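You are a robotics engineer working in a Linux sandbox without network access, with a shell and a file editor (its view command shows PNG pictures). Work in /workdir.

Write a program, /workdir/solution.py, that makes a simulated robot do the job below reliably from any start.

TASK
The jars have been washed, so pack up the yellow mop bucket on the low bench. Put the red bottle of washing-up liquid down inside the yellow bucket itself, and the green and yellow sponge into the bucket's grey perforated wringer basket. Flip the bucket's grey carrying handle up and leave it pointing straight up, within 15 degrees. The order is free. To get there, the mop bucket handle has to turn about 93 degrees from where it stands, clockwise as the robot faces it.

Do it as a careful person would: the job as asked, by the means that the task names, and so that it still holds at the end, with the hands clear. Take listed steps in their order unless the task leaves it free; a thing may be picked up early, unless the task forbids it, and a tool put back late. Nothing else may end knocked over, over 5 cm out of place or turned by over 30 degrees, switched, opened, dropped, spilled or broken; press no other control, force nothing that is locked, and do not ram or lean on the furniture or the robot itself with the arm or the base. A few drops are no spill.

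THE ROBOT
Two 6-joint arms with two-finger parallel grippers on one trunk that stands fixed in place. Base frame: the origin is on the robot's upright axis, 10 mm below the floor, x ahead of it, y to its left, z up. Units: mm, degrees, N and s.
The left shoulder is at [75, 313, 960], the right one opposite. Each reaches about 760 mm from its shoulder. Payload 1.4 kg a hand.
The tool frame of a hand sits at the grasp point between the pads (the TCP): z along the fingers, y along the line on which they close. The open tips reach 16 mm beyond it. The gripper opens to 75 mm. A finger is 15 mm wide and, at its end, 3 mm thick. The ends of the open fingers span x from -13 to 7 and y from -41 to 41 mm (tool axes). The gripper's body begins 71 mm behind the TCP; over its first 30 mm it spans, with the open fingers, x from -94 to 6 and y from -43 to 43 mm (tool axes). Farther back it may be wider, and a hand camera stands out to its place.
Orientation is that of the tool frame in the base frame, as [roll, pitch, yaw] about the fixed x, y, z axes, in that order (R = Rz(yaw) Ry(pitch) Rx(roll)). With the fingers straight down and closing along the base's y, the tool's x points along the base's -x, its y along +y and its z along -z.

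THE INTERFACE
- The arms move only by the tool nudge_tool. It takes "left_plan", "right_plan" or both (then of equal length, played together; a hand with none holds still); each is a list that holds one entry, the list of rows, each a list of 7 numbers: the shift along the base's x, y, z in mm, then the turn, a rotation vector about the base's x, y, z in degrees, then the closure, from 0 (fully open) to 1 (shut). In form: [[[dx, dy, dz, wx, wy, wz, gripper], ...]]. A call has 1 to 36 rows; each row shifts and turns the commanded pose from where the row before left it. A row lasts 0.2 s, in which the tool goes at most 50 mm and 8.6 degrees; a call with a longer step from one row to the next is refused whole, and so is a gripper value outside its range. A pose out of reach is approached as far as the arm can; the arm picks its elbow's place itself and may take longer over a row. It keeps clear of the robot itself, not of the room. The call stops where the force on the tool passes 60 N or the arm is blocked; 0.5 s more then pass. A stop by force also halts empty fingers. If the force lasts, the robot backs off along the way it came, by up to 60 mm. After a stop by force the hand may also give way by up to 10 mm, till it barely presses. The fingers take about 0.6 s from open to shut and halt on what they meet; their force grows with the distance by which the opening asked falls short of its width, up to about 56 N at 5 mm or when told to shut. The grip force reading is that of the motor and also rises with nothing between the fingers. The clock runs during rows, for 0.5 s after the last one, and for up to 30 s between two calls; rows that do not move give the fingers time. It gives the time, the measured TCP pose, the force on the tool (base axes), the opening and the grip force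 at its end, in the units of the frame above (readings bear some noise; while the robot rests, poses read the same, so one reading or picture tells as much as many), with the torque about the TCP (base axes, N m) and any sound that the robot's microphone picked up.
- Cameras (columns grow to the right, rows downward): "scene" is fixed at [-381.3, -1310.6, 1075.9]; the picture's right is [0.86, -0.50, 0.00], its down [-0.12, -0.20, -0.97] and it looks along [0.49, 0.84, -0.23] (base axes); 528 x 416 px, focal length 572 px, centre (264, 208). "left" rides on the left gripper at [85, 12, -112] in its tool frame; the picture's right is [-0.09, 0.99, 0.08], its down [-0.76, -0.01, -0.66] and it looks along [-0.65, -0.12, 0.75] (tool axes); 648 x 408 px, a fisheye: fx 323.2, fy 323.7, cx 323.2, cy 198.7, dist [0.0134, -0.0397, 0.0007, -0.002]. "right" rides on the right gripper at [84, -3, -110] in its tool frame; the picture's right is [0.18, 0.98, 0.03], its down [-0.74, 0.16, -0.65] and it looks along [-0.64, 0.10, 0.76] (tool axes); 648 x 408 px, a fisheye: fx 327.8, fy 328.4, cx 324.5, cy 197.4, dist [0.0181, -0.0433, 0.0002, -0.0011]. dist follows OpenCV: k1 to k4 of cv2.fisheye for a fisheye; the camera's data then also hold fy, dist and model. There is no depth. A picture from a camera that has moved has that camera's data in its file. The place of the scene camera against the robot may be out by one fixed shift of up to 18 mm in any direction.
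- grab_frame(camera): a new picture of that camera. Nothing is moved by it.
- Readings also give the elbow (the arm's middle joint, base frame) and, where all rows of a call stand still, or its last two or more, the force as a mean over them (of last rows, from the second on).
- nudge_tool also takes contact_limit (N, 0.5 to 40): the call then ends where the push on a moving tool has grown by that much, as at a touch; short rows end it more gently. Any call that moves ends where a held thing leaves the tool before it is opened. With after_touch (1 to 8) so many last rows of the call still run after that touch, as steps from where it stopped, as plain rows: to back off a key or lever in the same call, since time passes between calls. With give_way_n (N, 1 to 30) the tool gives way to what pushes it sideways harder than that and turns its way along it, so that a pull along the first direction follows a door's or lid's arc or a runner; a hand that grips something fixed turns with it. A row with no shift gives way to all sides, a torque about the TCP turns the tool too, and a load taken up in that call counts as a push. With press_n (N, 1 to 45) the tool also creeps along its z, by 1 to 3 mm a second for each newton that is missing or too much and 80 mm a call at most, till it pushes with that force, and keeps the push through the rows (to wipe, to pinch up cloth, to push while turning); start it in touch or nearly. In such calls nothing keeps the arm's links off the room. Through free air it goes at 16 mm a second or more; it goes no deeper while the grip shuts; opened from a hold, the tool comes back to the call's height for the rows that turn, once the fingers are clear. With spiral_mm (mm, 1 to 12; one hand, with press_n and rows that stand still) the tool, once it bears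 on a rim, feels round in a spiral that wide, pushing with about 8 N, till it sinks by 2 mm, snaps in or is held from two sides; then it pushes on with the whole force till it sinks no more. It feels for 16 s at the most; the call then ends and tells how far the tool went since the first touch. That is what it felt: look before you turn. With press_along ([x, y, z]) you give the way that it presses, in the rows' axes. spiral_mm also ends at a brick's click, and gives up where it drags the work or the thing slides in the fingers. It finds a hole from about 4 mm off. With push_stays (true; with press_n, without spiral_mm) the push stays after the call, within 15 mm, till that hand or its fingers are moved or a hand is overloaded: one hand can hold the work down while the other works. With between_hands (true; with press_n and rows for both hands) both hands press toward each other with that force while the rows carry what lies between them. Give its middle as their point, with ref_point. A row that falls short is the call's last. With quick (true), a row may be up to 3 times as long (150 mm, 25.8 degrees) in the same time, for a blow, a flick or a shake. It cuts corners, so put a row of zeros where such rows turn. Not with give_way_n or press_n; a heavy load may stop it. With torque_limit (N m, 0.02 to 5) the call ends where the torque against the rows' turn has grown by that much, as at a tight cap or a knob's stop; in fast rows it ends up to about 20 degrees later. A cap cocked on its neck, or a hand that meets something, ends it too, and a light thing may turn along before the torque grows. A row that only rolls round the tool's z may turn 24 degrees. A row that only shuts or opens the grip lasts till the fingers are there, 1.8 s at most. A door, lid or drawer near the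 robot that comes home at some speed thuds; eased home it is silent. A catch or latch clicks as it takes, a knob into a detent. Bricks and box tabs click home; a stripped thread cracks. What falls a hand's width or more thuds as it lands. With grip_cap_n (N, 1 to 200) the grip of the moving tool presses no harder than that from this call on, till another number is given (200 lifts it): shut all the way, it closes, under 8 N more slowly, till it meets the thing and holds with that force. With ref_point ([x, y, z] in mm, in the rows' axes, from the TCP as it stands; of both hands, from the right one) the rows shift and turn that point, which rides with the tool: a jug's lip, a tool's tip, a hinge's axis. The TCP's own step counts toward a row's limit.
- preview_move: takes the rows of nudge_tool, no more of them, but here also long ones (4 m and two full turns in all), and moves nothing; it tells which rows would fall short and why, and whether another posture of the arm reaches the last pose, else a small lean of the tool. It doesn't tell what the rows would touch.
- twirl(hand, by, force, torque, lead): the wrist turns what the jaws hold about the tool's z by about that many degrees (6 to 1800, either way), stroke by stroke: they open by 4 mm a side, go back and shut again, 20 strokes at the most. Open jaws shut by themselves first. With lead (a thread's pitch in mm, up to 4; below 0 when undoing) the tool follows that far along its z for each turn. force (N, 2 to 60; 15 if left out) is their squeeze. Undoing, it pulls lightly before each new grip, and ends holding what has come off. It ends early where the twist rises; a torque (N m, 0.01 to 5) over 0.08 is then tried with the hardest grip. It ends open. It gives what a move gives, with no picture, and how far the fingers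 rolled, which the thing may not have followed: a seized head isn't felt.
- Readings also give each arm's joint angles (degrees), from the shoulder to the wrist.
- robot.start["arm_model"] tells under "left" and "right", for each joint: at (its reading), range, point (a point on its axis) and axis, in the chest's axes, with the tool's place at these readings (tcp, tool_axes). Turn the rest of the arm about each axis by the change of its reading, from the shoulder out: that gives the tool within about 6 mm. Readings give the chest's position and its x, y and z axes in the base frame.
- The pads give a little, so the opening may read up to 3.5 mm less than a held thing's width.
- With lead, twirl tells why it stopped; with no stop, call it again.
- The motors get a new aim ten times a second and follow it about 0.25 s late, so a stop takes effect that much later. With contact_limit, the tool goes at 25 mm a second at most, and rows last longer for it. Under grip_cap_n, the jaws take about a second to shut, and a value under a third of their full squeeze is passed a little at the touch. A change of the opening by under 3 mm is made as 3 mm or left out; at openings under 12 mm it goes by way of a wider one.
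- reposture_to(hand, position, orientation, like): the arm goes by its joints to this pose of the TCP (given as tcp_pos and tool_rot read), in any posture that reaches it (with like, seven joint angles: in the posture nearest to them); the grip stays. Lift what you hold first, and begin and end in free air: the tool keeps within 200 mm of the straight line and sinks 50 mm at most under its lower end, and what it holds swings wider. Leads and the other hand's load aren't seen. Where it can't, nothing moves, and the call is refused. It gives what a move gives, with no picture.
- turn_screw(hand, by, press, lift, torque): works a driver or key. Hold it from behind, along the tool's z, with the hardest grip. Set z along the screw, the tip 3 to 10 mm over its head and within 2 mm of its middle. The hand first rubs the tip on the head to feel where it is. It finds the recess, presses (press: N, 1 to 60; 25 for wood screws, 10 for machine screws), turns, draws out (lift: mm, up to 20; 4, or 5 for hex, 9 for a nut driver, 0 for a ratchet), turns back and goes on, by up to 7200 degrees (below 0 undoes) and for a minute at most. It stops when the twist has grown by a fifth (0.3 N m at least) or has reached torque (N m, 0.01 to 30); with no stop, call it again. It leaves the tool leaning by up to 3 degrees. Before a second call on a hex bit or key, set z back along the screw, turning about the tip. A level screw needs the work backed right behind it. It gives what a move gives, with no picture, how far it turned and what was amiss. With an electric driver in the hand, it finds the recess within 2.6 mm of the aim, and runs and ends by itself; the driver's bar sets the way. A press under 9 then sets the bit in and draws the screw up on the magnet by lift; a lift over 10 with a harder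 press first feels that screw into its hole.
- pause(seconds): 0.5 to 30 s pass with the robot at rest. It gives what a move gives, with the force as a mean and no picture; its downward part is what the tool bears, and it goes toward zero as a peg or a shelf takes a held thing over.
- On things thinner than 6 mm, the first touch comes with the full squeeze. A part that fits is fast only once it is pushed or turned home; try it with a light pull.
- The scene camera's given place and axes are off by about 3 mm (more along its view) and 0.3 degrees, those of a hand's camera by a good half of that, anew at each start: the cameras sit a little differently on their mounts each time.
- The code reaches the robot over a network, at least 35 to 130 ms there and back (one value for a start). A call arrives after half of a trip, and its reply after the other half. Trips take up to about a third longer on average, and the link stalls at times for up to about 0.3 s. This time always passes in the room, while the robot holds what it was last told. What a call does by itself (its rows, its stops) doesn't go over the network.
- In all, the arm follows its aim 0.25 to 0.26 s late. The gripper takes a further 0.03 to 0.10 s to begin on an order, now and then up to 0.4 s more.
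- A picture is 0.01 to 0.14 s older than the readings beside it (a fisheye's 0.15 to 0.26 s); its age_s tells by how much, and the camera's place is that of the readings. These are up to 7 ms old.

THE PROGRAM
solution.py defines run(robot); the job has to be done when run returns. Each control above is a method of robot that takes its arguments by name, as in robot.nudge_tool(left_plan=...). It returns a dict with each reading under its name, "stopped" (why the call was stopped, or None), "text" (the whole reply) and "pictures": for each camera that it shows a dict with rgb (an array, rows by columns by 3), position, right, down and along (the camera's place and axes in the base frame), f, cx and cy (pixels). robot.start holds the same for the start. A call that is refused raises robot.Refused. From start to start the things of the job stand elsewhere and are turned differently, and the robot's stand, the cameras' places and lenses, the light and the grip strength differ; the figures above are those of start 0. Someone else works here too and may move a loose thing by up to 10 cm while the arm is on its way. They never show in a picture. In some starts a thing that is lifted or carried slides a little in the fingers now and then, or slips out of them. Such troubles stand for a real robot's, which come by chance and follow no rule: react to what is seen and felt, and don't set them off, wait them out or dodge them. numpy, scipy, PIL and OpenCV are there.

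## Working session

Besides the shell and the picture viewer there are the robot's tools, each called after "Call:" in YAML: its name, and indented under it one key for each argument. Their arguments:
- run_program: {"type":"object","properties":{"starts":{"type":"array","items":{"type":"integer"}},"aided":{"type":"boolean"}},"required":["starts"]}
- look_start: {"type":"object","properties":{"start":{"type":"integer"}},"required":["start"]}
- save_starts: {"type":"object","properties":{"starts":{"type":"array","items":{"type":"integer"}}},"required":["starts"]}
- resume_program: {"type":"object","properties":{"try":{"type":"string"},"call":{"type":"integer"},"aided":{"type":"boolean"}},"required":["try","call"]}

Start 0 reads:
t: 0.0
left_tcp_pos: [237.7, 488.9, 1014.5]
left_tool_rot: [179.2, -0.2, -179.9]
left_wrist_force: [1.2, -0.6, -0.3]
left_moment: [0.02, 0.03, -0.03]
left_width: 75.1
left_grasp_force: 0.0
left_joint angles: [-40.1, 4.3, 0.0, 92.3, 83.0, 90.7, -40.0]
left_elbow: [90.0, 325.9, 1223.0]
right_tcp_pos: [268.1, -46.6, 978.6]
right_tool_rot: [179.4, 0.0, -179.8]
right_wrist_force: [-0.6, -0.2, -0.2]
right_moment: [0.01, 0.01, -0.03]
right_width: 75.1
right_grasp_force: 0.1
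right_joint angles: [45.0, 18.5, 0.0, 83.3, 77.7, 89.5, 44.8]
right_elbow: [133.0, -227.1, 1210.0]
chest position: [-0.1, 0.0, 960.0]
chest axes: [[1.0, -0.0001, 0.0], [0.0001, 1.0, 0.0], [0.0, 0.0, 1.0]]
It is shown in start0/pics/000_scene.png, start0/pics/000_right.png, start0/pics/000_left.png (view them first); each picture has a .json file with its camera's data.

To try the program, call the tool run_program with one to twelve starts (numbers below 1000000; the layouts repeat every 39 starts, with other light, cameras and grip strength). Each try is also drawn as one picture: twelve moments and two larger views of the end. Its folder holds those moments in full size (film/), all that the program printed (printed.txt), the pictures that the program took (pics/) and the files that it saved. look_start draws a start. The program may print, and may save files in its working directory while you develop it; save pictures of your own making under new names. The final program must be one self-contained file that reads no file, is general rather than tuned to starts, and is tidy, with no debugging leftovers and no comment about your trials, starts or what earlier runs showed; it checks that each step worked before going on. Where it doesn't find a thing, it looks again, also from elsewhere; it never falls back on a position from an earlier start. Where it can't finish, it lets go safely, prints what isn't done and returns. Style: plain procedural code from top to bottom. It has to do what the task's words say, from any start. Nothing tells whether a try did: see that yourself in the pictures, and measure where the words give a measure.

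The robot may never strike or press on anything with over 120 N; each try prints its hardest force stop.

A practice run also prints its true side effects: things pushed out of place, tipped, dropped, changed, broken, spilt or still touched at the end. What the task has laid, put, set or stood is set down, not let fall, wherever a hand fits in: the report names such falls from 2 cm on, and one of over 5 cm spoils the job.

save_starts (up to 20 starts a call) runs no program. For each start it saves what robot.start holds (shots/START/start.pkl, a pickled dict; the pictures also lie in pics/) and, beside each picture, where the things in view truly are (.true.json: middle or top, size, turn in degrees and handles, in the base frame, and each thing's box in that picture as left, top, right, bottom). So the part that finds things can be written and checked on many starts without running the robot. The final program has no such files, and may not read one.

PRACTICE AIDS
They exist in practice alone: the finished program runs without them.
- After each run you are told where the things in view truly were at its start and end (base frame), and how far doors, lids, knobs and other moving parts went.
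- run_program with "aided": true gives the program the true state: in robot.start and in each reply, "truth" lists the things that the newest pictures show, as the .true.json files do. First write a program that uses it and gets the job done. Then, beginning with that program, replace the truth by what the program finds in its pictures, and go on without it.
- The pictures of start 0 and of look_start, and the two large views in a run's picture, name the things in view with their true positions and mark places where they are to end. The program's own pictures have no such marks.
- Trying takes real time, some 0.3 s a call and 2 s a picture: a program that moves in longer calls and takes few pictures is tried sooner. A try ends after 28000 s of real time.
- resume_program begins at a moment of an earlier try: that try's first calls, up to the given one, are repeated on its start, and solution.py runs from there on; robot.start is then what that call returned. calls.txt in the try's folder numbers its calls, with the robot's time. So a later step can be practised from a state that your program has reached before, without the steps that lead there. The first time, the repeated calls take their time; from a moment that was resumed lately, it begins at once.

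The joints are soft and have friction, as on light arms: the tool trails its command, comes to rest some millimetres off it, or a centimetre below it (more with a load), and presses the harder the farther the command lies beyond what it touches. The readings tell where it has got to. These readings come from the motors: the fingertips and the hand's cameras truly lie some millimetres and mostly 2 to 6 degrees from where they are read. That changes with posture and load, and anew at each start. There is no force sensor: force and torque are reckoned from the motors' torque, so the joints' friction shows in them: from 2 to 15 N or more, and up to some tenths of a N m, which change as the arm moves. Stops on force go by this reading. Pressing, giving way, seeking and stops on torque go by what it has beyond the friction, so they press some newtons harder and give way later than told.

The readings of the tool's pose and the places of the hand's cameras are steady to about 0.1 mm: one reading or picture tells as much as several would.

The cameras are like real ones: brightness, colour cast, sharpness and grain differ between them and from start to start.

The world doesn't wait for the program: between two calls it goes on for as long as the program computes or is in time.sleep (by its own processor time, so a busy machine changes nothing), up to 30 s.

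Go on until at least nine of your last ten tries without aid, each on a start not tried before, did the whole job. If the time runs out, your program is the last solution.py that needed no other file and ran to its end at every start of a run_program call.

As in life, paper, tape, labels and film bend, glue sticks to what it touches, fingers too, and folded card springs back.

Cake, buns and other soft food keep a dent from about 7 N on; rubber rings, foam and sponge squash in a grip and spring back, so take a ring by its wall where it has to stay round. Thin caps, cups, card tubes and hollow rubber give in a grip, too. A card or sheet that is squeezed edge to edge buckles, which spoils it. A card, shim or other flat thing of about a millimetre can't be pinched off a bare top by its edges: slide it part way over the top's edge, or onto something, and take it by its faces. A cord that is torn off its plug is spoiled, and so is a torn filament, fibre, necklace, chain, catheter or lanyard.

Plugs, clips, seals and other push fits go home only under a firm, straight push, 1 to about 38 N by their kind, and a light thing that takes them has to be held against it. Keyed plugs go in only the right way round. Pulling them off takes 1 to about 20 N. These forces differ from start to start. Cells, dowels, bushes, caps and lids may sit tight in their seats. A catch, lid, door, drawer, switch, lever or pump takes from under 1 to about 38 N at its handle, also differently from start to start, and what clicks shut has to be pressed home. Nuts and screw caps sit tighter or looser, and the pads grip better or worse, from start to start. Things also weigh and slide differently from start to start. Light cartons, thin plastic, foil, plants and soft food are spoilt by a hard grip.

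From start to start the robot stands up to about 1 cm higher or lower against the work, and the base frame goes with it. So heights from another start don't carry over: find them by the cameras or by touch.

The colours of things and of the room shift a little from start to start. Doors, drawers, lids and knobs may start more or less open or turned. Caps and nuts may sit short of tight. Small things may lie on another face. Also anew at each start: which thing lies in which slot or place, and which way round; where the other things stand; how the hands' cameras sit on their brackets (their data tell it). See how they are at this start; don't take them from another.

```bash
cd /workdir; ls -laR . | head -50; cat start0/pics/*.json; nproc; python3 -V
```

```text
.:
total 16
drwxr-xr-x  4 agent agent 4096 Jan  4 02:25 .
drwxr-xr-x 22 root  root  4096 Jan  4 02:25 ..
drwxr-xr-x  2 agent agent 4096 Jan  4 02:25 pics
drwxr-xr-x  3 agent agent 4096 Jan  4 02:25 start0

./pics:
total 8
drwxr-xr-x 2 agent agent 4096 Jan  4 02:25 .
drwxr-xr-x 4 agent agent 4096 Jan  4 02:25 ..

./start0:
total 12
drwxr-xr-x 3 agent agent 4096 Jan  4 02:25 .
drwxr-xr-x 4 agent agent 4096 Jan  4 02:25 ..
drwxr-xr-x 2 agent agent 4096 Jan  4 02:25 pics

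./start0/pics:
total 1116
drwxr-xr-x 2 agent agent   4096 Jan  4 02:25 .
drwxr-xr-x 3 agent agent   4096 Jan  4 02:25 ..
-rw-r--r-- 1 agent agent    273 Jan  1  1970 000_left.json
-rw-r--r-- 1 agent agent 412136 Jan  1  1970 000_left.png
-rw-r--r-- 1 agent agent    273 Jan  1  1970 000_right.json
-rw-r--r-- 1 agent agent 340153 Jan  1  1970 000_right.png
-rw-r--r-- 1 agent agent    198 Jan  1  1970 000_scene.json
-rw-r--r-- 1 agent agent 362648 Jan  1  1970 000_scene.png
{"position": [153.1, 498.0, 1128.3], "right": [0.0854, 0.9942, -0.0651], "down": [0.7578, -0.0223, 0.6521], "along": [0.6468, -0.105, -0.7554], "f": 323.2, "cx": 323.2, "cy": 198.7, "fy": 323.7, "dist": [0.0134, -0.0397, 0.0007, -0.002], "model": "fisheye", "age_s": 0.194}{"position": [185.6, -51.1, 1087.7], "right": [-0.1873, 0.9821, -0.0176], "down": [0.742, 0.1532, 0.6527], "along": [0.6436, 0.1092, -0.7575], "f": 327.8, "cx": 324.5, "cy": 197.4, "fy": 328.4, "dist": [0.0181, -0.0433, 0.0002, -0.0011], "model": "fisheye", "age_s": 0.183}{"position": [-381.3, -1310.6, 1075.9], "right": [0.8647, -0.5023, 0.0], "down": [-0.1151, -0.1981, -0.9734], "along": [0.489, 0.8417, -0.2291], "f": 571.5, "cx": 264.0, "cy": 208.0, "age_s": 0.025}2
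Python 3.13.15
```

View /workdir/start0/pics/000_scene.png

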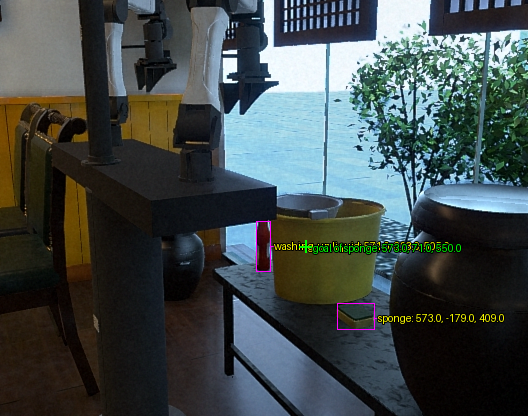

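View /workdir/start0/pics/000_right.png

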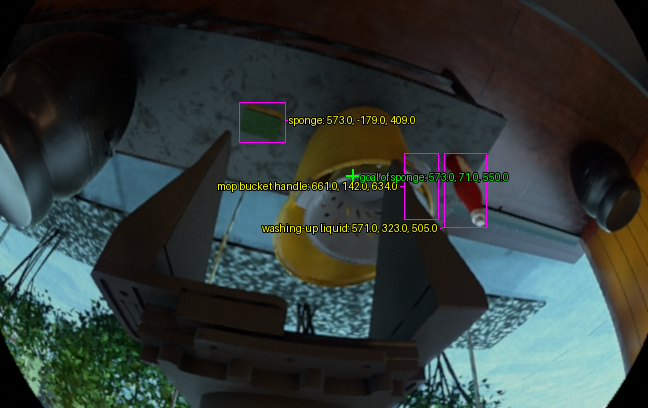

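View /workdir/start0/pics/000_left.png

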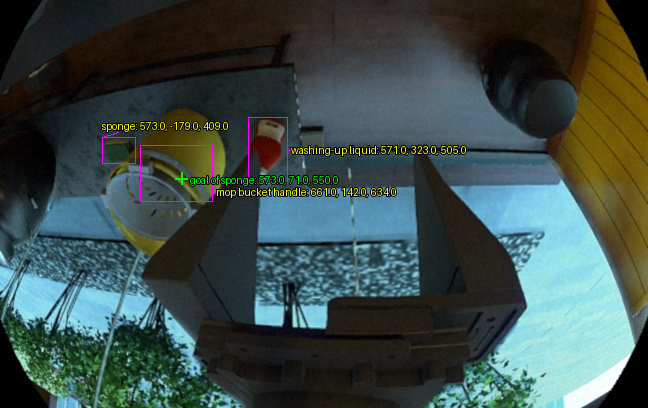

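Call:
save_starts:
  starts: [0,1,2,3,4,5,6,7,8,9,10,11,12,13,14,15,16,17,18,19]

```text
shots/0: start.pkl, pics/000_scene.true.json, pics/000_right.true.json, pics/000_left.true.json
shots/1: start.pkl, pics/000_scene.true.json, pics/000_right.true.json, pics/000_left.true.json
shots/2: start.pkl, pics/000_scene.true.json, pics/000_right.true.json, pics/000_left.true.json
shots/3: start.pkl, pics/000_scene.true.json, pics/000_right.true.json, pics/000_left.true.json
shots/4: start.pkl, pics/000_scene.true.json, pics/000_right.true.json, pics/000_left.true.json
shots/5: start.pkl, pics/000_scene.true.json, pics/000_right.true.json, pics/000_left.true.json
shots/6: start.pkl, pics/000_scene.true.json, pics/000_right.true.json, pics/000_left.true.json
shots/7: start.pkl, pics/000_scene.true.json, pics/000_right.true.json, pics/000_left.true.json
shots/8: start.pkl, pics/000_scene.true.json, pics/000_right.true.json, pics/000_left.true.json
shots/9: start.pkl, pics/000_scene.true.json, pics/000_right.true.json, pics/000_left.true.json
shots/10: start.pkl, pics/000_scene.true.json, pics/000_right.true.json, pics/000_left.true.json
shots/11: start.pkl, pics/000_scene.true.json, pics/000_right.true.json, pics/000_left.true.json
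shots/12: start.pkl, pics/000_scene.true.json, pics/000_right.true.json, pics/000_left.true.json
shots/13: start.pkl, pics/000_scene.true.json, pics/000_right.true.json, pics/000_left.true.json
shots/14: start.pkl, pics/000_scene.true.json, pics/000_right.true.json, pics/000_left.true.json
shots/15: start.pkl, pics/000_scene.true.json, pics/000_right.true.json, pics/000_left.true.json
shots/16: start.pkl, pics/000_scene.true.json, pics/000_right.true.json, pics/000_left.true.json
shots/17: start.pkl, pics/000_scene.true.json, pics/000_right.true.json, pics/000_left.true.json
shots/18: start.pkl, pics/000_scene.true.json, pics/000_right.true.json, pics/000_left.true.json
shots/19: start.pkl, pics/000_scene.true.json, pics/000_right.true.json, pics/000_left.true.json
```

```bash
cd /workdir; ls -R shots | head -40; cat shots/0/pics/*.true.json
```

```text
shots:
0
1
10
11
12
13
14
15
16
17
18
19
2
3
4
5
6
7
8
9

shots/0:
pics
start.pkl

shots/0/pics:
000_left.json
000_left.png
000_left.true.json
000_right.json
000_right.png
000_right.true.json
000_scene.json
000_scene.png
000_scene.true.json

shots/1:
pics
start.pkl
{"time_s": 0.0, "things": [{"name": "washing-up liquid", "centre": [571.0, 323.0, 505.0], "size": [78.0, 50.0, 225.0], "yaw": 63.0, "tilt": 0, "foot_top_z": [393.0, 618.0], "box": [248, 117, 287, 183]}, {"name": "sponge", "centre": [573.0, -179.0, 409.0], "corners": [[608.0, -137.0, 422.0], [548.0, -131.0, 396.0], [539.0, -220.0, 396.0], [598.0, -226.0, 396.0]], "top_z": 424.0, "box": [102, 137, 135, 163]}, {"name": "mop bucket", "top": [573.0, 71.0, 550.0], "size": [91.0, 91.0], "yaw": 164.0}, {"name": "mop bucket handle", "centre": [661.0, 142.0, 634.0], "handles": [[675.0, 190.0, 631.0]], "moves": "turns", "axis": [-0.96, 0.28, 0.0], "pivot": [635.0, 53.0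, 639.0], "now": 93.0, "shut_open": [93.0, -93.0], "box": [140, 145, 212, 201]}]}{"time_s": 0.0, "things": [{"name": "washing-up liquid", "centre": [571.0, 323.0, 505.0], "size": [78.0, 50.0, 225.0], "yaw": 63.0, "tilt": 0, "foot_top_z": [393.0, 618.0], "box": [444, 153, 486, 227]}, {"name": "sponge", "centre": [573.0, -179.0, 409.0], "corners": [[608.0, -137.0, 422.0], [548.0, -131.0, 396.0], [539.0, -220.0, 396.0], [598.0, -226.0, 396.0]], "top_z": 424.0, "box": [239, 102, 285, 142]}, {"name": "mop bucket", "top": [573.0, 71.0, 550.0], "size": [91.0, 91.0], "yaw": 164.0}, {"name": "mop bucket handle", "centre": [661.0, 142.0, 634.0], "handles": [[675.0, 190.0, 631.0]], "moves": "turns", "axis": [-0.96, 0.28, 0.0], "pivot": [635.0, 53.0, 639.0], "now": 93.0, "shut_open": [93.0, -93.0], "box": [404, 153, 438, 219]}]}{"time_s": 0.0, "things": [{"name": "washing-up liquid", "centre": [571.0, 323.0, 505.0], "size": [78.0, 50.0, 225.0], "yaw": 63.0, "tilt": 0, "foot_top_z": [393.0, 618.0], "box": [256, 221, 270, 271]}, {"name": "sponge", "centre": [573.0, -179.0, 409.0], "corners": [[608.0, -137.0, 422.0], [548.0, -131.0, 396.0], [539.0, -220.0, 396.0], [598.0, -226.0, 396.0]], "top_z": 424.0, "box": [337, 303, 374, 329]}, {"name": "mop bucket", "top": [573.0, 71.0, 550.0], "size": [91.0, 91.0], "yaw": 164.0}, {"name": "mop bucket handle", "centre": [661.0, 142.0, 634.0], "handles": [[675.0, 190.0, 631.0]], "moves": "turns", "axis": [-0.96, 0.28, 0.0], "pivot": [635.0, 53.0, 639.0], "now": 93.0, "shut_open": [93.0, -93.0]}]}
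```

Call:
save_starts:
  starts: [20,21,22,23,24,25,26,27,28,29,30,31,32,33,34,35,36,37,38,39]

```text
shots/20: start.pkl, pics/000_scene.true.json, pics/000_right.true.json, pics/000_left.true.json
shots/21: start.pkl, pics/000_scene.true.json, pics/000_right.true.json, pics/000_left.true.json
shots/22: start.pkl, pics/000_scene.true.json, pics/000_right.true.json, pics/000_left.true.json
shots/23: start.pkl, pics/000_scene.true.json, pics/000_right.true.json, pics/000_left.true.json
shots/24: start.pkl, pics/000_scene.true.json, pics/000_right.true.json, pics/000_left.true.json
shots/25: start.pkl, pics/000_scene.true.json, pics/000_right.true.json, pics/000_left.true.json
shots/26: start.pkl, pics/000_scene.true.json, pics/000_right.true.json, pics/000_left.true.json
shots/27: start.pkl, pics/000_scene.true.json, pics/000_right.true.json, pics/000_left.true.json
shots/28: start.pkl, pics/000_scene.true.json, pics/000_right.true.json, pics/000_left.true.json
shots/29: start.pkl, pics/000_scene.true.json, pics/000_right.true.json, pics/000_left.true.json
shots/30: start.pkl, pics/000_scene.true.json, pics/000_right.true.json, pics/000_left.true.json
shots/31: start.pkl, pics/000_scene.true.json, pics/000_right.true.json, pics/000_left.true.json
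shots/32: start.pkl, pics/000_scene.true.json, pics/000_right.true.json, pics/000_left.true.json
shots/33: start.pkl, pics/000_scene.true.json, pics/000_right.true.json, pics/000_left.true.json
shots/34: start.pkl, pics/000_scene.true.json, pics/000_right.true.json, pics/000_left.true.json
shots/35: start.pkl, pics/000_scene.true.json, pics/000_right.true.json, pics/000_left.true.json
shots/36: start.pkl, pics/000_scene.true.json, pics/000_right.true.json, pics/000_left.true.json
shots/37: start.pkl, pics/000_scene.true.json, pics/000_right.true.json, pics/000_left.true.json
shots/38: start.pkl, pics/000_scene.true.json, pics/000_right.true.json, pics/000_left.true.json
shots/39: start.pkl, pics/000_scene.true.json, pics/000_right.true.json, pics/000_left.true.json
```

```bash
cd /workdir; cat > summ.py <<'E'
import json,pickle,sys,glob
for s in range(40):
    T={}
    seen={}
    for c in ['scene','left','right']:
        for t in json.load(open(f'shots/{s}/pics/000_{c}.true.json'))['things']:
            T[t['name']]=t
            if 'box' in t: seen.setdefault(t['name'],[]).append(c[0])
    st=pickle.load(open(f'shots/{s}/start.pkl','rb'))
    b=T.get('washing-up liquid',{});sp=T.get('sponge',{});m=T.get('mop bucket',{});h=T.get('mop bucket handle',{})
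    print(s,'bot',b.get('centre'),b.get('size'),b.get('yaw'),'sp',sp.get('centre'),'bask',m.get('top'),m.get('size'),m.get('yaw'),'piv',h.get('pivot'),h.get('axis'),h.get('now'),h.get('handles'), [k for k in T if k not in('washing-up liquid','sponge','mop bucket','mop bucket handle')])
print(st.keys())
for k,v in st.items():
    if k!='pictures': print(k,v)
print({k:(v if k!='rgb' else v.shape) for k,v in st['pictures']['left'].items()})
E
python3 summ.py
```

```text
0 bot [571.0, 323.0, 505.0] [78.0, 50.0, 225.0] 63.0 sp [573.0, -179.0, 409.0] bask [573.0, 71.0, 550.0] [91.0, 91.0] 164.0 piv [635.0, 53.0, 639.0] [-0.96, 0.28, 0.0] 93.0 [[675.0, 190.0, 631.0]] []
1 bot [491.0, 268.0, 489.0] [78.0, 50.0, 225.0] -114.0 sp [371.0, -186.0, 393.0] bask [508.0, 29.0, 534.0] [91.0, 91.0] -178.0 piv [573.0, 31.0, 623.0] [-1.0, -0.04, 0.0] 93.0 [[568.0, 174.0, 615.0]] ['jar lid']
2 bot [579.0, 343.0, 493.0] [78.0, 50.0, 225.0] -93.0 sp [392.0, -195.0, 397.0] bask [621.0, 111.0, 537.0] [91.0, 91.0] 0.0 piv [557.0, 110.0, 626.0] [1.0, 0.01, 0.0] 93.0 [[558.0, -33.0, 619.0]] []
3 bot [523.0, 327.0, 494.0] [78.0, 50.0, 225.0] -39.0 sp [491.0, -197.0, 398.0] bask [458.0, 68.0, 538.0] [91.0, 91.0] -165.0 piv [521.0, 85.0, 627.0] [-0.97, -0.26, 0.0] 93.0 [[484.0, 223.0, 620.0]] []
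4 bot [400.0, 406.0, 492.0] [78.0, 50.0, 225.0] 160.0 sp [395.0, -232.0, 396.0] bask [464.0, 56.0, 536.0] [91.0, 91.0] 170.0 piv [527.0, 45.0, 625.0] [-0.99, 0.17, 0.0] 93.0 [[552.0, 185.0, 618.0]] []
5 bot [543.0, 451.0, 492.0] [78.0, 50.0, 225.0] -91.0 sp [495.0, -161.0, 396.0] bask [507.0, 248.0, 537.0] [91.0, 91.0] -178.0 piv [572.0, 250.0, 626.0] [-1.0, -0.04, 0.0] 93.0 [[566.0, 393.0, 618.0]] []
6 bot [538.0, 409.0, 497.0] [78.0, 50.0, 225.0] 159.0 sp [461.0, -54.0, 401.0] bask [577.0, 203.0, 541.0] [91.0, 91.0] 2.0 piv [512.0, 202.0, 630.0] [1.0, 0.03, 0.0] 93.0 [[516.0, 59.0, 623.0]] []
7 bot [324.0, 405.0, 494.0] [78.0, 50.0, 225.0] 86.0 sp [423.0, -121.0, 398.0] bask [553.0, 159.0, 539.0] [91.0, 91.0] 23.0 piv [493.0, 133.0, 628.0] [0.92, 0.4, 0.0] 93.0 [[550.0, 2.0, 620.0]] []
8 bot [466.0, 292.0, 488.0] [78.0, 50.0, 225.0] -34.0 sp [534.0, -306.0, 391.0] bask [565.0, -30.0, 532.0] [91.0, 91.0] -7.0 piv [501.0, -22.0, 621.0] [0.99, -0.13, 0.0] 93.0 [[482.0, -164.0, 614.0]] []
9 bot [468.0, 341.0, 490.0] [78.0, 50.0, 225.0] -23.0 sp [528.0, -305.0, 394.0] bask [597.0, 67.0, 534.0] [91.0, 91.0] 6.0 piv [532.0, 61.0, 623.0] [0.99, 0.1, 0.0] 93.0 [[547.0, -81.0, 616.0]] []
10 bot [534.0, 383.0, 496.0] [78.0, 50.0, 225.0] 71.0 sp [612.0, -180.0, 400.0] bask [487.0, 141.0, 541.0] [91.0, 91.0] -169.0 piv [551.0, 154.0, 630.0] [-0.98, -0.19, 0.0] 93.0 [[524.0, 294.0, 622.0]] []
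11 bot [46.0, 557.0, 487.0] [78.0, 50.0, 225.0] -70.0 sp [585.0, 127.0, 390.0] bask [334.0, 334.0, 531.0] [91.0, 91.0] -123.0 piv [369.0, 388.0, 620.0] [-0.54, -0.84, 0.0] 93.0 [[249.0, 466.0, 613.0]] []
12 bot [342.0, 364.0, 495.0] [78.0, 50.0, 225.0] 151.0 sp [396.0, -144.0, 399.0] bask [479.0, 94.0, 540.0] [91.0, 91.0] 179.0 piv [543.0, 94.0, 629.0] [-1.0, 0.01, 0.0] 93.0 [[545.0, 236.0, 622.0]] []
13 bot [429.0, 295.0, 497.0] [78.0, 50.0, 225.0] 115.0 sp [458.0, -137.0, 401.0] bask None [376.0, 273.0, 290.0] 4.0 piv [524.0, 76.0, 631.0] [1.0, 0.06, 0.0] 93.0 [[533.0, -66.0, 623.0]] []
14 bot [605.0, 348.0, 501.0] [78.0, 50.0, 225.0] -124.0 sp [556.0, -199.0, 405.0] bask [482.0, 32.0, 546.0] [91.0, 91.0] -175.0 piv [547.0, 38.0, 635.0] [-1.0, -0.08, 0.0] 93.0 [[535.0, 180.0, 628.0]] []
15 bot [528.0, 198.0, 495.0] [78.0, 50.0, 225.0] 59.0 sp [451.0, -243.0, 399.0] bask [595.0, -52.0, 540.0] [91.0, 91.0] -8.0 piv [531.0, -43.0, 629.0] [0.99, -0.15, 0.0] 93.0 [[510.0, -184.0, 621.0]] ['jar lid']
16 bot [494.0, 365.0, 486.0] [78.0, 50.0, 225.0] -77.0 sp [441.0, -146.0, 390.0] bask [434.0, 70.0, 530.0] [91.0, 91.0] -169.0 piv [497.0, 82.0, 619.0] [-0.98, -0.19, 0.0] 93.0 [[471.0, 222.0, 612.0]] []
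17 bot [536.0, 434.0, 501.0] [78.0, 50.0, 225.0] -146.0 sp [433.0, -164.0, 404.0] bask [514.0, 123.0, 545.0] [91.0, 91.0] -172.0 piv [578.0, 132.0, 634.0] [-0.99, -0.13, 0.0] 93.0 [[559.0, 273.0, 627.0]] []
18 bot [450.0, 424.0, 503.0] [78.0, 50.0, 225.0] 2.0 sp [421.0, -188.0, 407.0] bask [475.0, 16.0, 548.0] [91.0, 91.0] -87.0 piv [471.0, 81.0, 637.0] [0.05, -1.0, 0.0] 93.0 [[329.0, 74.0, 629.0]] []
19 bot [551.0, 301.0, 492.0] [78.0, 50.0, 225.0] -80.0 sp [501.0, -204.0, 395.0] bask [630.0, 29.0, 536.0] [91.0, 91.0] -6.0 piv [565.0, 35.0, 625.0] [1.0, -0.1, 0.0] 93.0 [[551.0, -107.0, 618.0]] []
20 bot [529.0, 232.0, 487.0] [78.0, 50.0, 225.0] -93.0 sp [412.0, -291.0, 391.0] bask [634.0, -14.0, 532.0] [91.0, 91.0] -12.0 piv [571.0, -1.0, 621.0] [0.98, -0.2, 0.0] 93.0 [[542.0, -141.0, 613.0]] []
21 bot [397.0, 406.0, 499.0] [78.0, 50.0, 225.0] 65.0 sp [558.0, -81.0, 403.0] bask [580.0, 133.0, 543.0] [91.0, 91.0] -16.0 piv [518.0, 151.0, 632.0] [0.96, -0.28, 0.0] 93.0 [[479.0, 13.0, 625.0]] []
22 bot [397.0, 354.0, 500.0] [78.0, 50.0, 225.0] -86.0 sp [483.0, -240.0, 404.0] bask None None None piv [595.0, 116.0, 633.0] [1.0, 0.0, 0.0] 93.0 [[595.0, -27.0, 626.0]] []
23 bot [440.0, 278.0, 489.0] [78.0, 50.0, 225.0] -169.0 sp [398.0, -251.0, 393.0] bask None None None piv [544.0, -20.0, 623.0] [1.0, 0.02, 0.0] 93.0 [[547.0, -163.0, 615.0]] ['jar lid']
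24 bot [442.0, 182.0, 487.0] [78.0, 50.0, 225.0] 29.0 sp [355.0, -306.0, 391.0] bask [564.0, -94.0, 531.0] [91.0, 91.0] -4.0 piv [499.0, -90.0, 620.0] [1.0, -0.06, 0.0] 93.0 [[490.0, -233.0, 613.0]] []
25 bot [399.0, 415.0, 497.0] [78.0, 50.0, 225.0] 13.0 sp [508.0, -142.0, 401.0] bask [472.0, 115.0, 541.0] [91.0, 91.0] -165.0 piv [535.0, 133.0, 630.0] [-0.96, -0.26, 0.0] 93.0 [[497.0, 270.0, 623.0]] []
26 bot [463.0, 415.0, 496.0] [78.0, 50.0, 225.0] 7.0 sp [513.0, -199.0, 399.0] bask [567.0, 130.0, 540.0] [91.0, 91.0] -4.0 piv [502.0, 135.0, 629.0] [1.0, -0.07, 0.0] 93.0 [[492.0, -8.0, 622.0]] []
27 bot [492.0, 355.0, 492.0] [78.0, 50.0, 225.0] 129.0 sp [569.0, -263.0, 396.0] bask [530.0, -56.0, 536.0] [91.0, 91.0] -99.0 piv [541.0, 8.0, 625.0] [-0.16, -0.99, 0.0] 93.0 [[400.0, 31.0, 618.0]] []
28 bot [512.0, 354.0, 501.0] [78.0, 50.0, 225.0] -42.0 sp [494.0, -224.0, 405.0] bask [556.0, -17.0, 545.0] [91.0, 91.0] -88.0 piv [554.0, 47.0, 634.0] [0.04, -1.0, 0.0] 93.0 [[411.0, 41.0, 627.0]] []
29 bot [501.0, 221.0, 498.0] [78.0, 50.0, 225.0] 5.0 sp [608.0, -228.0, 402.0] bask None [376.0, 273.0, 290.0] -160.0 piv [549.0, -20.0, 632.0] [-0.94, -0.34, 0.0] 93.0 [[500.0, 114.0, 624.0]] []
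30 bot [460.0, 301.0, 488.0] [78.0, 50.0, 225.0] -36.0 sp [387.0, -304.0, 392.0] bask [512.0, -55.0, 532.0] [91.0, 91.0] -151.0 piv [569.0, -23.0, 621.0] [-0.87, -0.49, 0.0] 93.0 [[499.0, 102.0, 614.0]] []
31 bot [431.0, 313.0, 503.0] [78.0, 50.0, 225.0] -49.0 sp [461.0, -145.0, 407.0] bask [610.0, 108.0, 548.0] [91.0, 91.0] 9.0 piv [546.0, 98.0, 637.0] [0.99, 0.16, 0.0] 93.0 [[569.0, -43.0, 630.0]] []
32 bot [611.0, 265.0, 500.0] [78.0, 50.0, 225.0] 139.0 sp [385.0, -214.0, 404.0] bask [644.0, 37.0, 545.0] [91.0, 91.0] -8.0 piv [580.0, 46.0, 634.0] [0.99, -0.13, 0.0] 93.0 [[561.0, -96.0, 626.0]] []
33 bot [442.0, 402.0, 501.0] [78.0, 50.0, 225.0] 98.0 sp [456.0, -275.0, 405.0] bask [616.0, 29.0, 546.0] [91.0, 91.0] -86.0 piv [612.0, 94.0, 635.0] [0.07, -1.0, 0.0] 93.0 [[469.0, 83.0, 627.0]] []
34 bot [365.0, 397.0, 502.0] [78.0, 50.0, 225.0] -98.0 sp [472.0, -170.0, 406.0] bask [571.0, 138.0, 547.0] [91.0, 91.0] 74.0 piv [554.0, 75.0, 636.0] [0.27, 0.96, 0.0] 93.0 [[691.0, 37.0, 629.0]] ['jar lid']
35 bot [478.0, 335.0, 499.0] [78.0, 50.0, 225.0] -55.0 sp [447.0, -293.0, 403.0] bask [556.0, 137.0, 544.0] [91.0, 91.0] 89.0 piv [555.0, 72.0, 633.0] [0.01, 1.0, 0.0] 93.0 [[698.0, 70.0, 625.0]] []
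36 bot [398.0, 289.0, 488.0] [78.0, 50.0, 225.0] -96.0 sp [502.0, -172.0, 392.0] bask [462.0, 33.0, 532.0] [91.0, 91.0] -158.0 piv [522.0, 57.0, 621.0] [-0.93, -0.37, 0.0] 93.0 [[469.0, 190.0, 614.0]] []
37 bot [437.0, 335.0, 486.0] [78.0, 50.0, 225.0] -76.0 sp [463.0, -241.0, 389.0] bask [620.0, 10.0, 530.0] [91.0, 91.0] -80.0 piv [609.0, 74.0, 619.0] [0.17, -0.99, 0.0] 93.0 [[468.0, 50.0, 612.0]] []
38 bot [592.0, 350.0, 486.0] [78.0, 50.0, 225.0] 26.0 sp [443.0, -197.0, 389.0] bask [633.0, 43.0, 530.0] [91.0, 91.0] 12.0 piv [570.0, 30.0, 619.0] [0.98, 0.2, 0.0] 93.0 [[599.0, -110.0, 612.0]] []
39 bot [571.0, 323.0, 505.0] [78.0, 50.0, 225.0] 63.0 sp [573.0, -178.0, 409.0] bask [573.0, 71.0, 550.0] [91.0, 91.0] 164.0 piv [635.0, 53.0, 639.0] [-0.96, 0.28, 0.0] 93.0 [[675.0, 190.0, 631.0]] []
dict_keys(['stopped', 'text', 't', 'left_tcp_pos', 'left_tool_rot', 'left_wrist_force', 'left_moment', 'left_width', 'left_grasp_force', 'left_joint angles', 'left_elbow', 'right_tcp_pos', 'right_tool_rot', 'right_wrist_force', 'right_moment', 'right_width', 'right_grasp_force', 'right_joint angles', 'right_elbow', 'chest position', 'chest axes', 'pictures', 'arm_model'])
stopped None
text t: 0.0
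left_tcp_pos: [292.1, 561.9, 921.8]
left_tool_rot: [179.1, -0.1, -179.7]
left_wrist_force: [-0.3, -0.7, 1.1]
left_moment: [0.03, 0.0, 0.02]
left_width: 75.0
left_grasp_force: 0.1
left_joint angles: [-43.2, 24.4, 0.0, 88.1, 66.9, 90.7, -42.9]
left_elbow: [153.9, 388.2, 1200.0]
right_tcp_pos: [262.5, -71.1, 997.6]
right_tool_rot: [179.5, -0.1, -179.9]
right_wrist_force: [-0.1, -0.2, 0.2]
right_moment: [0.03, -0.01, -0.02]
right_width: 75.0
right_grasp_force: 0.1
right_joint angles: [42.6, 14.0, 0.0, 84.8, 80.9, 89.5, 42.5]
right_elbow: [121.9, -243.1, 1215.9]
chest position: [-0.0, 0.1, 959.9]
chest axes: [[1.0, 0.0, 0.0], [0.0, 1.0, 0.0], [0.0, 0.0, 1.0]]
t 0.0
left_tcp_pos [292.1, 561.9, 921.8]
left_tool_rot [179.1, -0.1, -179.7]
left_wrist_force [-0.3, -0.7, 1.1]
left_moment [0.03, 0.0, 0.02]
left_width 75.0
left_grasp_force 0.1
left_joint angles [-43.2, 24.4, 0.0, 88.1, 66.9, 90.7, -42.9]
left_elbow [153.9, 388.2, 1200.0]
right_tcp_pos [262.5, -71.1, 997.6]
right_tool_rot [179.5, -0.1, -179.9]
right_wrist_force [-0.1, -0.2, 0.2]
right_moment [0.03, -0.01, -0.02]
right_width 75.0
right_grasp_force 0.1
right_joint angles [42.6, 14.0, 0.0, 84.8, 80.9, 89.5, 42.5]
right_elbow [121.9, -243.1, 1215.9]
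chest position [-0.0, 0.1, 959.9]
chest axes [[1.0, 0.0, 0.0], [0.0, 1.0, 0.0], [0.0, 0.0, 1.0]]
arm_model {'left': {'at': [-43.21, 24.43, 0.0, 88.08, 66.95, 90.68, -42.95], 'range': [[-148.0, 173.0], [-88.0, 118.0], [0.0, 0.0], [2.0, 175.0], [-88.0, 88.0], [2.0, 178.0], [-118.0, 118.0]], 'point': [[60.0, 300.0, -40.9], [74.6, 313.7, 0.0], [74.6, 313.7, 0.0], [154.2, 388.4, 240.4], [335.9, 559.1, 202.0], [365.2, 586.7, 128.4], [336.3, 560.2, 92.7]], 'axis': [[0.0, 0.0, -1.0], [-0.6847, 0.7289, 0.0], [0.0, 0.0, 0.0], [-0.6847, 0.7289, 0.0], [-0.6847, 0.7289, 0.0], [0.7288, 0.6846, 0.0096], [0.0011, -0.0152, 0.9999]], 'slides': [False, False, False, False, False, False, False], 'tcp': [292.2, 561.9, -38.2], 'tool_axes': [[-1.0, -0.0046, 0.0011], [-0.0046, 0.9999, 0.0152], [-0.0011, 0.0152, -0.9999]]}, 'right': {'at': [42.61, 14.02, 0.0, 84.77, 80.91, 89.53, 42.52], 'range': [[-148.0, 173.0], [-88.0, 118.0], [0.0, 0.0], [2.0, 175.0], [-88.0, 88.0], [2.0, 178.0], [-118.0, 118.0]], 'point': [[60.0, -300.0, -40.9], [74.7, -286.4, 0.0], [74.7, -286.4, 0.0], [121.8, -243.1, 256.1], [306.7, -73.0, 278.0], [336.1, -46.0, 204.2], [306.9, -72.4, 168.7]], 'axis': [[0.0, 0.0, 1.0], [-0.677, 0.736, 0.0], [0.0, 0.0, 0.0], [-0.677, 0.736, 0.0], [-0.677, 0.736, 0.0], [-0.736, -0.677, -0.0051], [-0.0018, 0.0095, -1.0]], 'slides': [False, False, False, False, False, False, False], 'tcp': [262.7, -71.3, 37.8], 'tool_axes': [[-1.0, -0.0016, 0.0018], [-0.0015, 1.0, 0.0095], [-0.0018, 0.0095, -1.0]]}}
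{'position': array([ 213.5,  564.6, 1031.6]), 'right': array([ 0.0415,  0.9969, -0.067 ]), 'down': array([0.8314, 0.0027, 0.5558]), 'along': array([ 0.5542, -0.0787, -0.8286]), 'f': 322.9, 'cx': 316.0, 'cy': 197.3, 'fy': 323.5, 'dist': array([ 0.0253, -0.0293,  0.0019, -0.0014]), 'model': 'fisheye', 'age_s': 0.193, 'rgb': (408, 648, 3)}
```

```bash
cd /workdir; cat > mont.py <<'E'
import sys,pickle,numpy as np,cv2
from PIL import Image
def mont(ims,cols,out):
    h=max(i.shape[0] for i in ims);w=max(i.shape[1] for i in ims)
    rows=(len(ims)+cols-1)//cols
    M=np.zeros((rows*h,cols*w,3),np.uint8)
    for k,i in enumerate(ims):
        M[k//cols*h:k//cols*h+i.shape[0],k%cols*w:k%cols*w+i.shape[1]]=i if i.ndim==3 else i[...,None]
    Image.fromarray(M).save(out)
if __name__=='__main__':
    cam=sys.argv[1];a,b=int(sys.argv[2]),int(sys.argv[3])
    ims=[]
    for s in range(a,b):
        st=pickle.load(open(f'shots/{s}/start.pkl','rb'))
        im=st['pictures'][cam]['rgb'].copy()
        cv2.putText(im,str(s),(10,30),0,1,(255,0,255),2)
        ims.append(im)
    mont(ims,int(sys.argv[4]),sys.argv[5])
E
mkdir -p v; python3 mont.py scene 0 12 4 v/a.png; python3 mont.py right 0 12 3 v/b.png
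```

```text
(no output)
```

View /workdir/v/a.png

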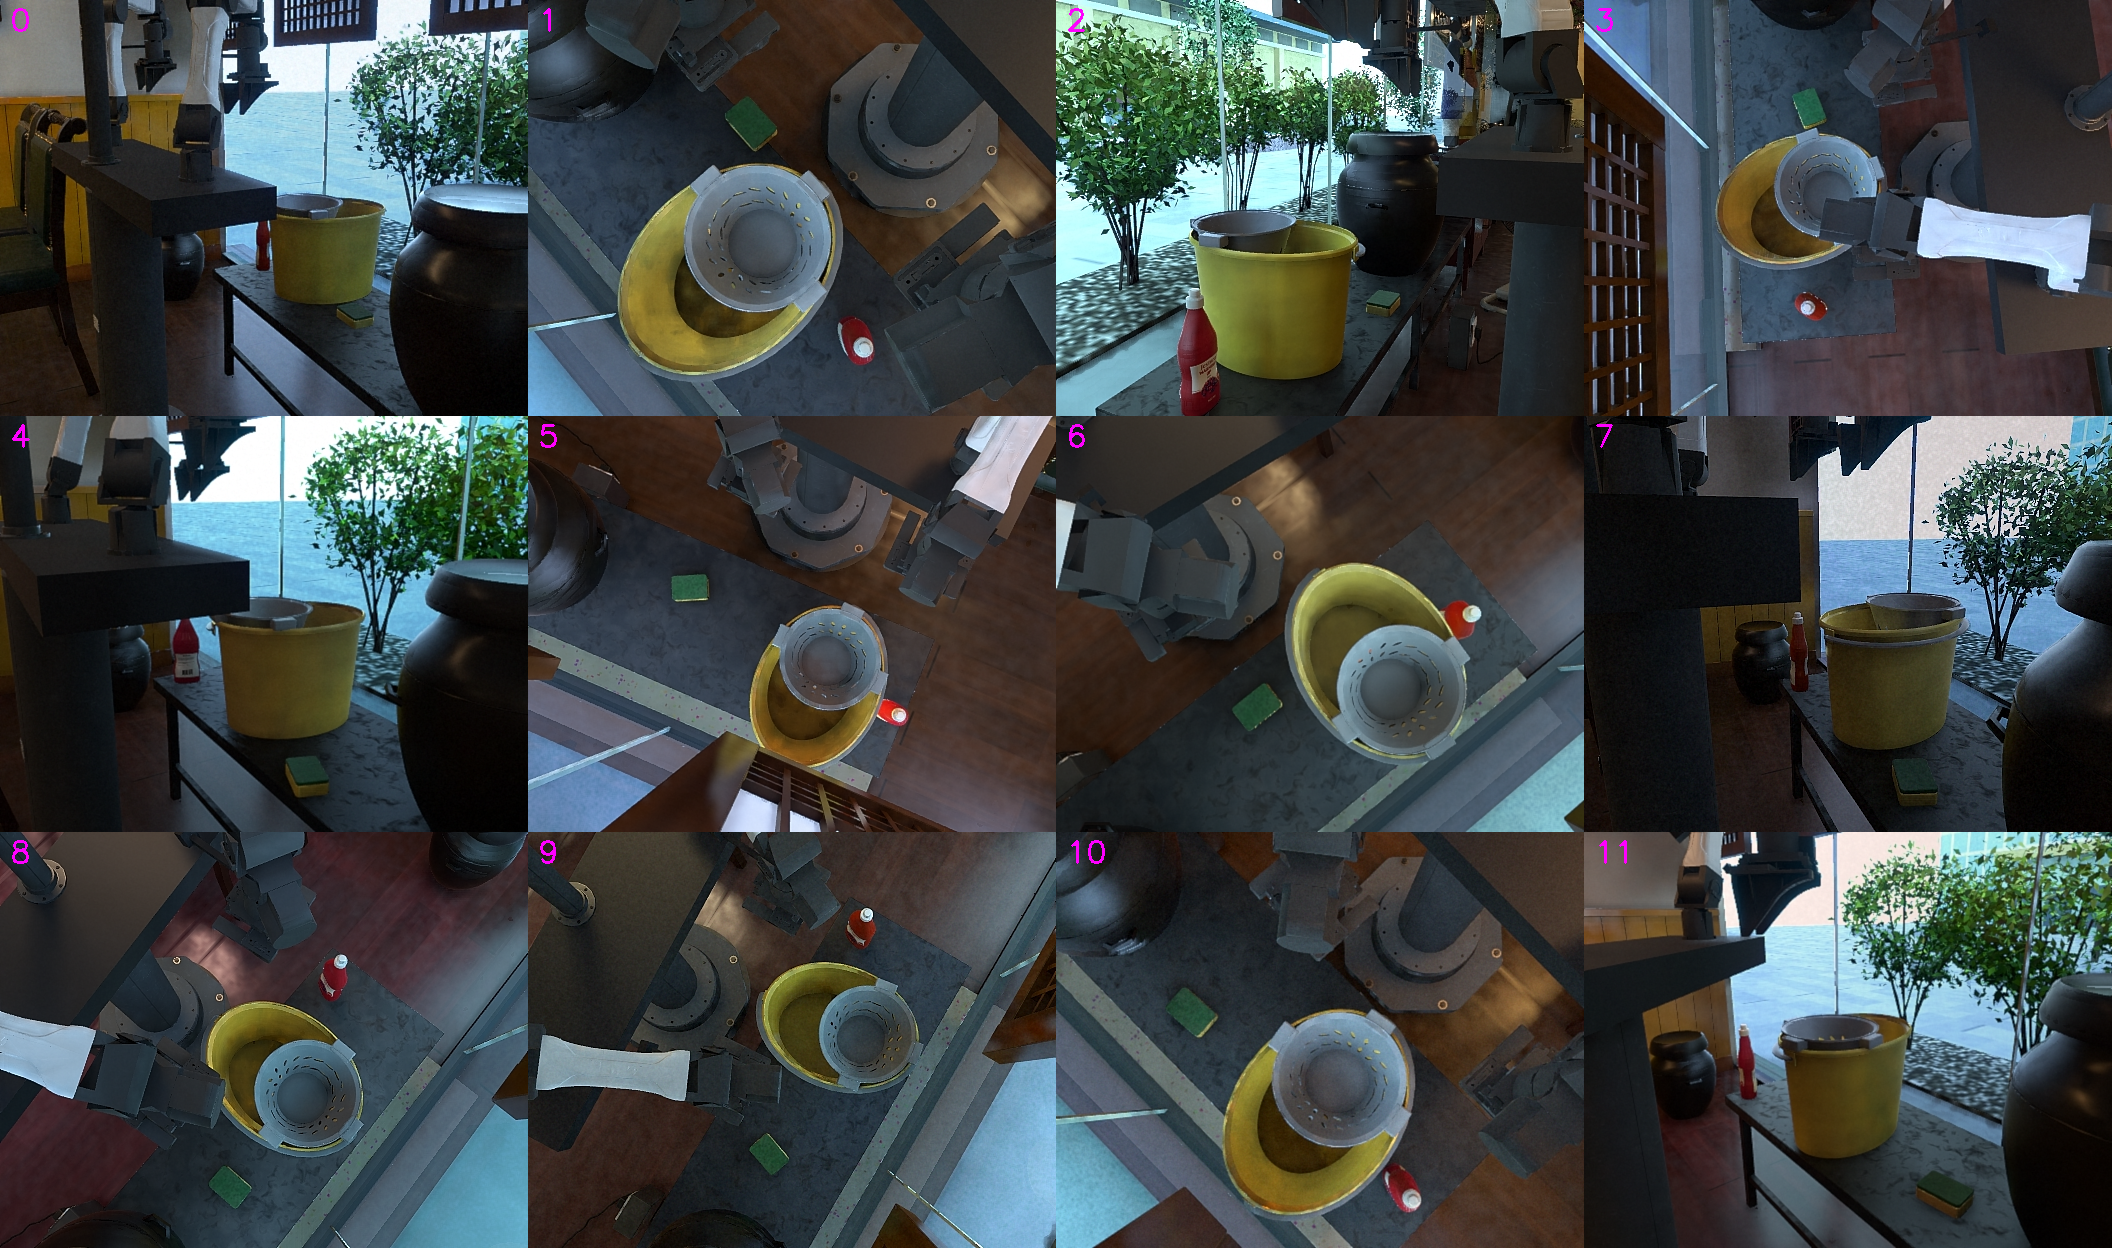

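View /workdir/v/b.png

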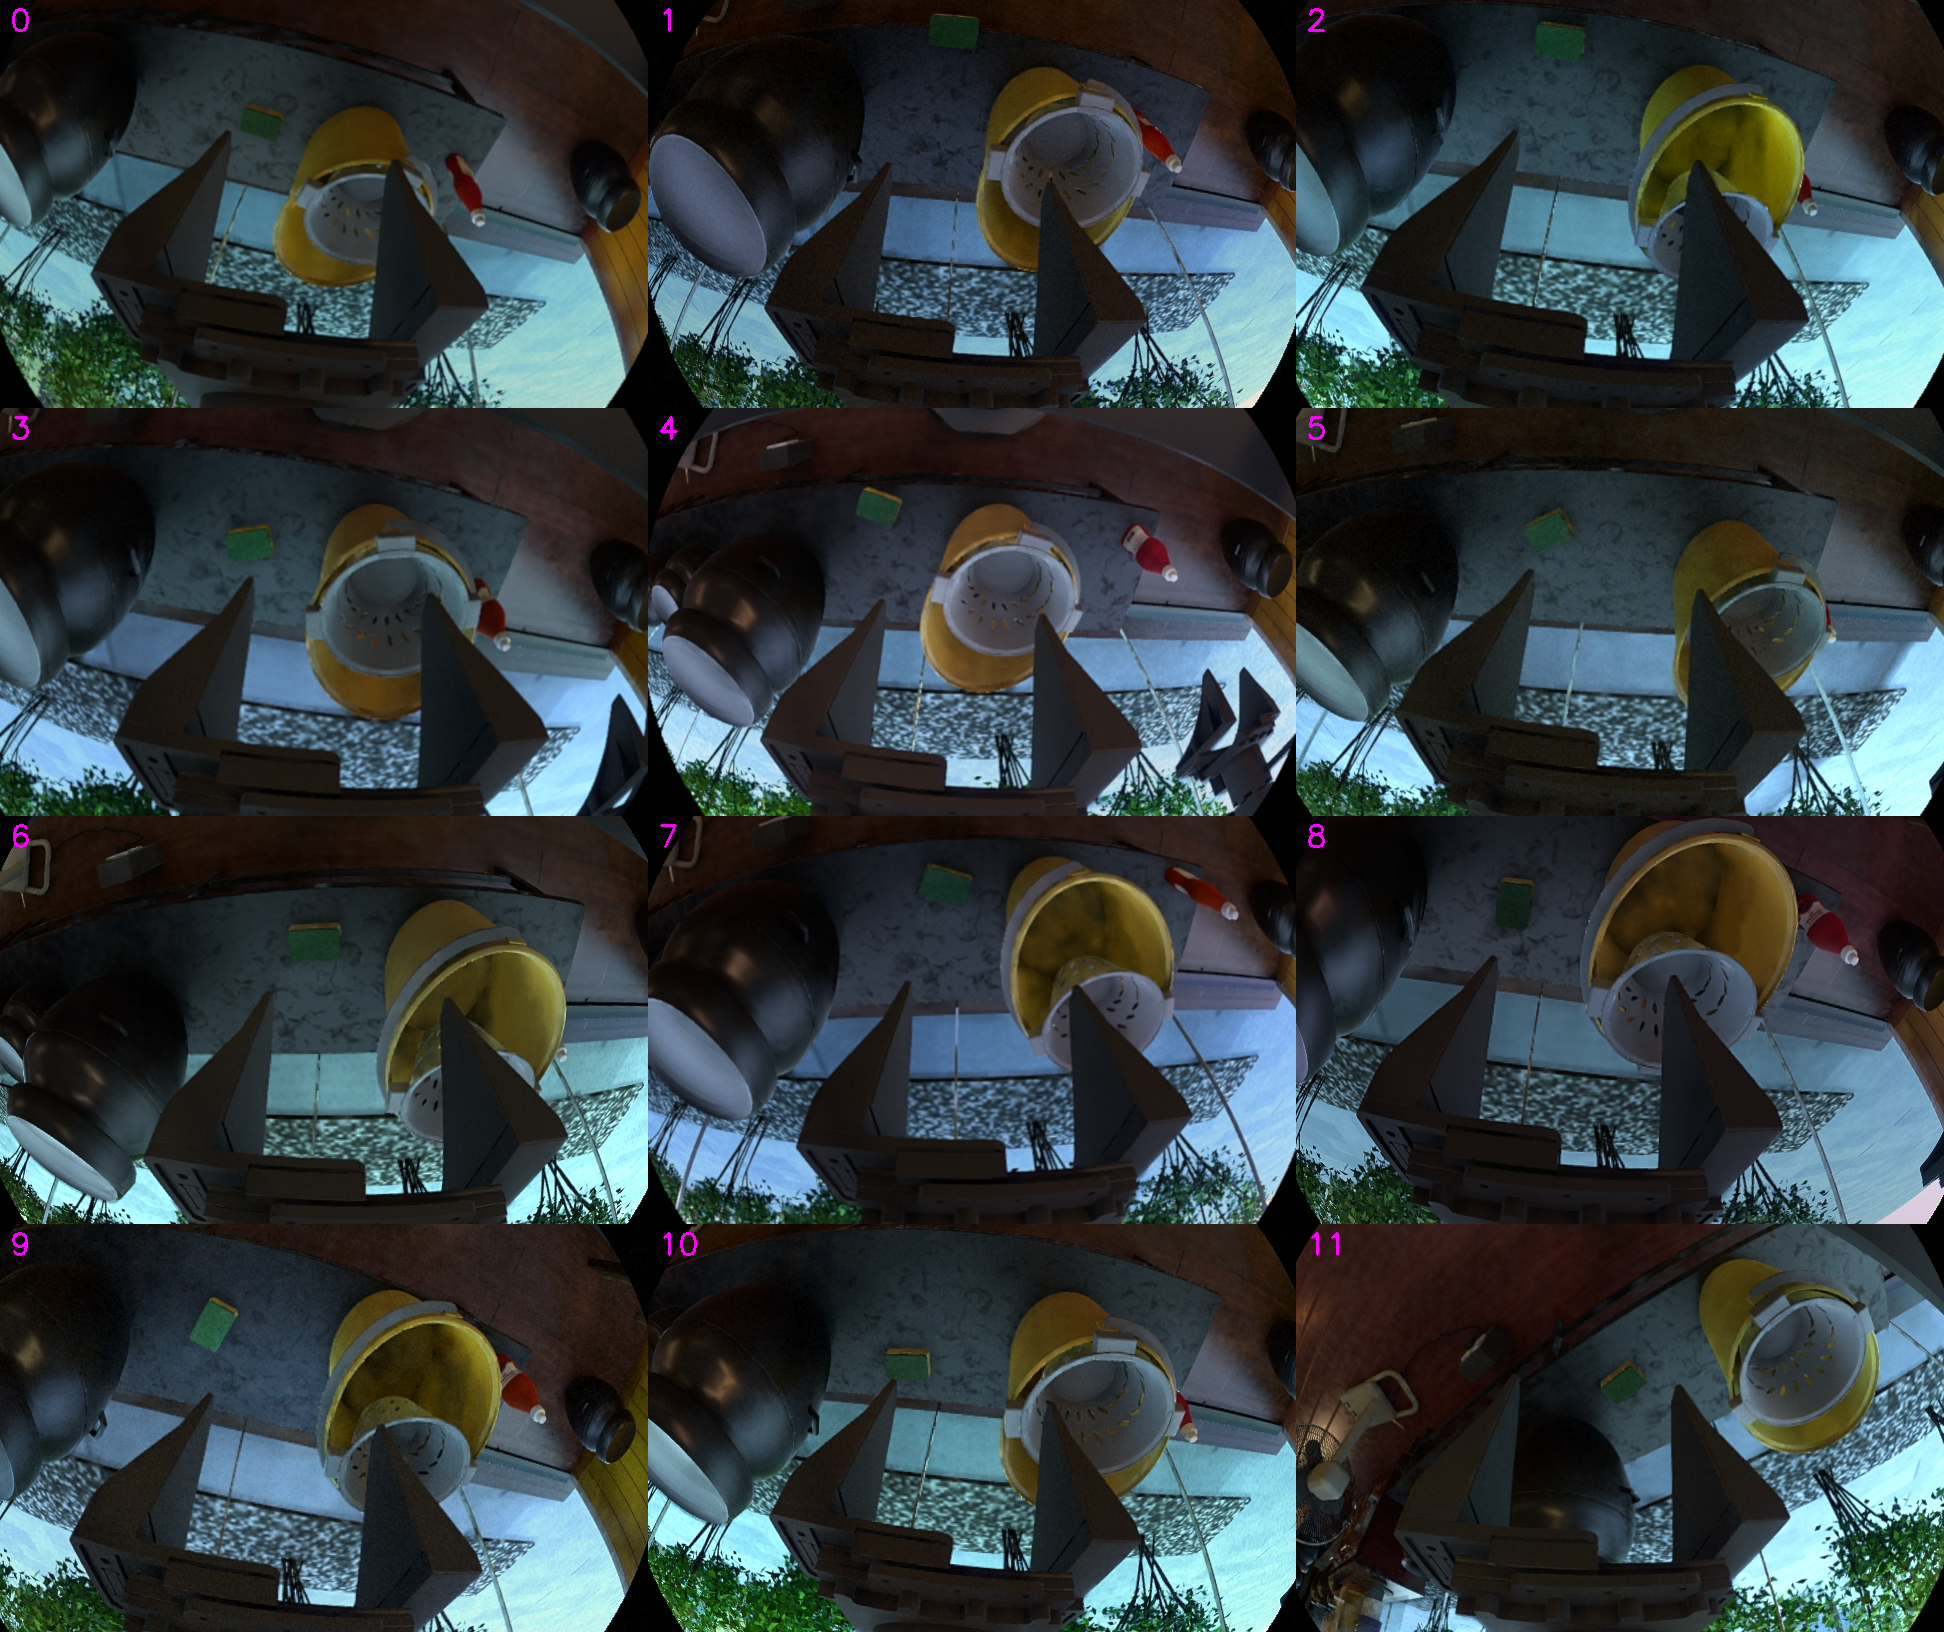

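```bash
cd /workdir; python3 mont.py scene 12 28 4 v/a.png; python3 mont.py scene 28 40 4 v/b.png; python3 - <<'E'
import pickle,cv2,numpy as np
from mont import mont
ims=[]
for s,c,box in [(1,'scene',(70,140,350,400)),(8,'right',(260,0,540,260)),(7,'scene',(180,130,400,340)),(2,'scene',(110,170,330,416)),(6,'right',(340,60,620,320)),(10,'scene',(130,150,410,410))]:
    im=pickle.load(open(f'shots/{s}/start.pkl','rb'))['pictures'][c]['rgb']
    im=im[box[1]:box[3],box[0]:box[2]]
    im=(255*(im/255.)**0.6).astype(np.uint8)
    k=640/im.shape[1]
    ims.append(cv2.resize(im,None,fx=k,fy=k,interpolation=cv2.INTER_CUBIC))
mont(ims,3,'v/c.png')
E
```

```text
(no output)
```

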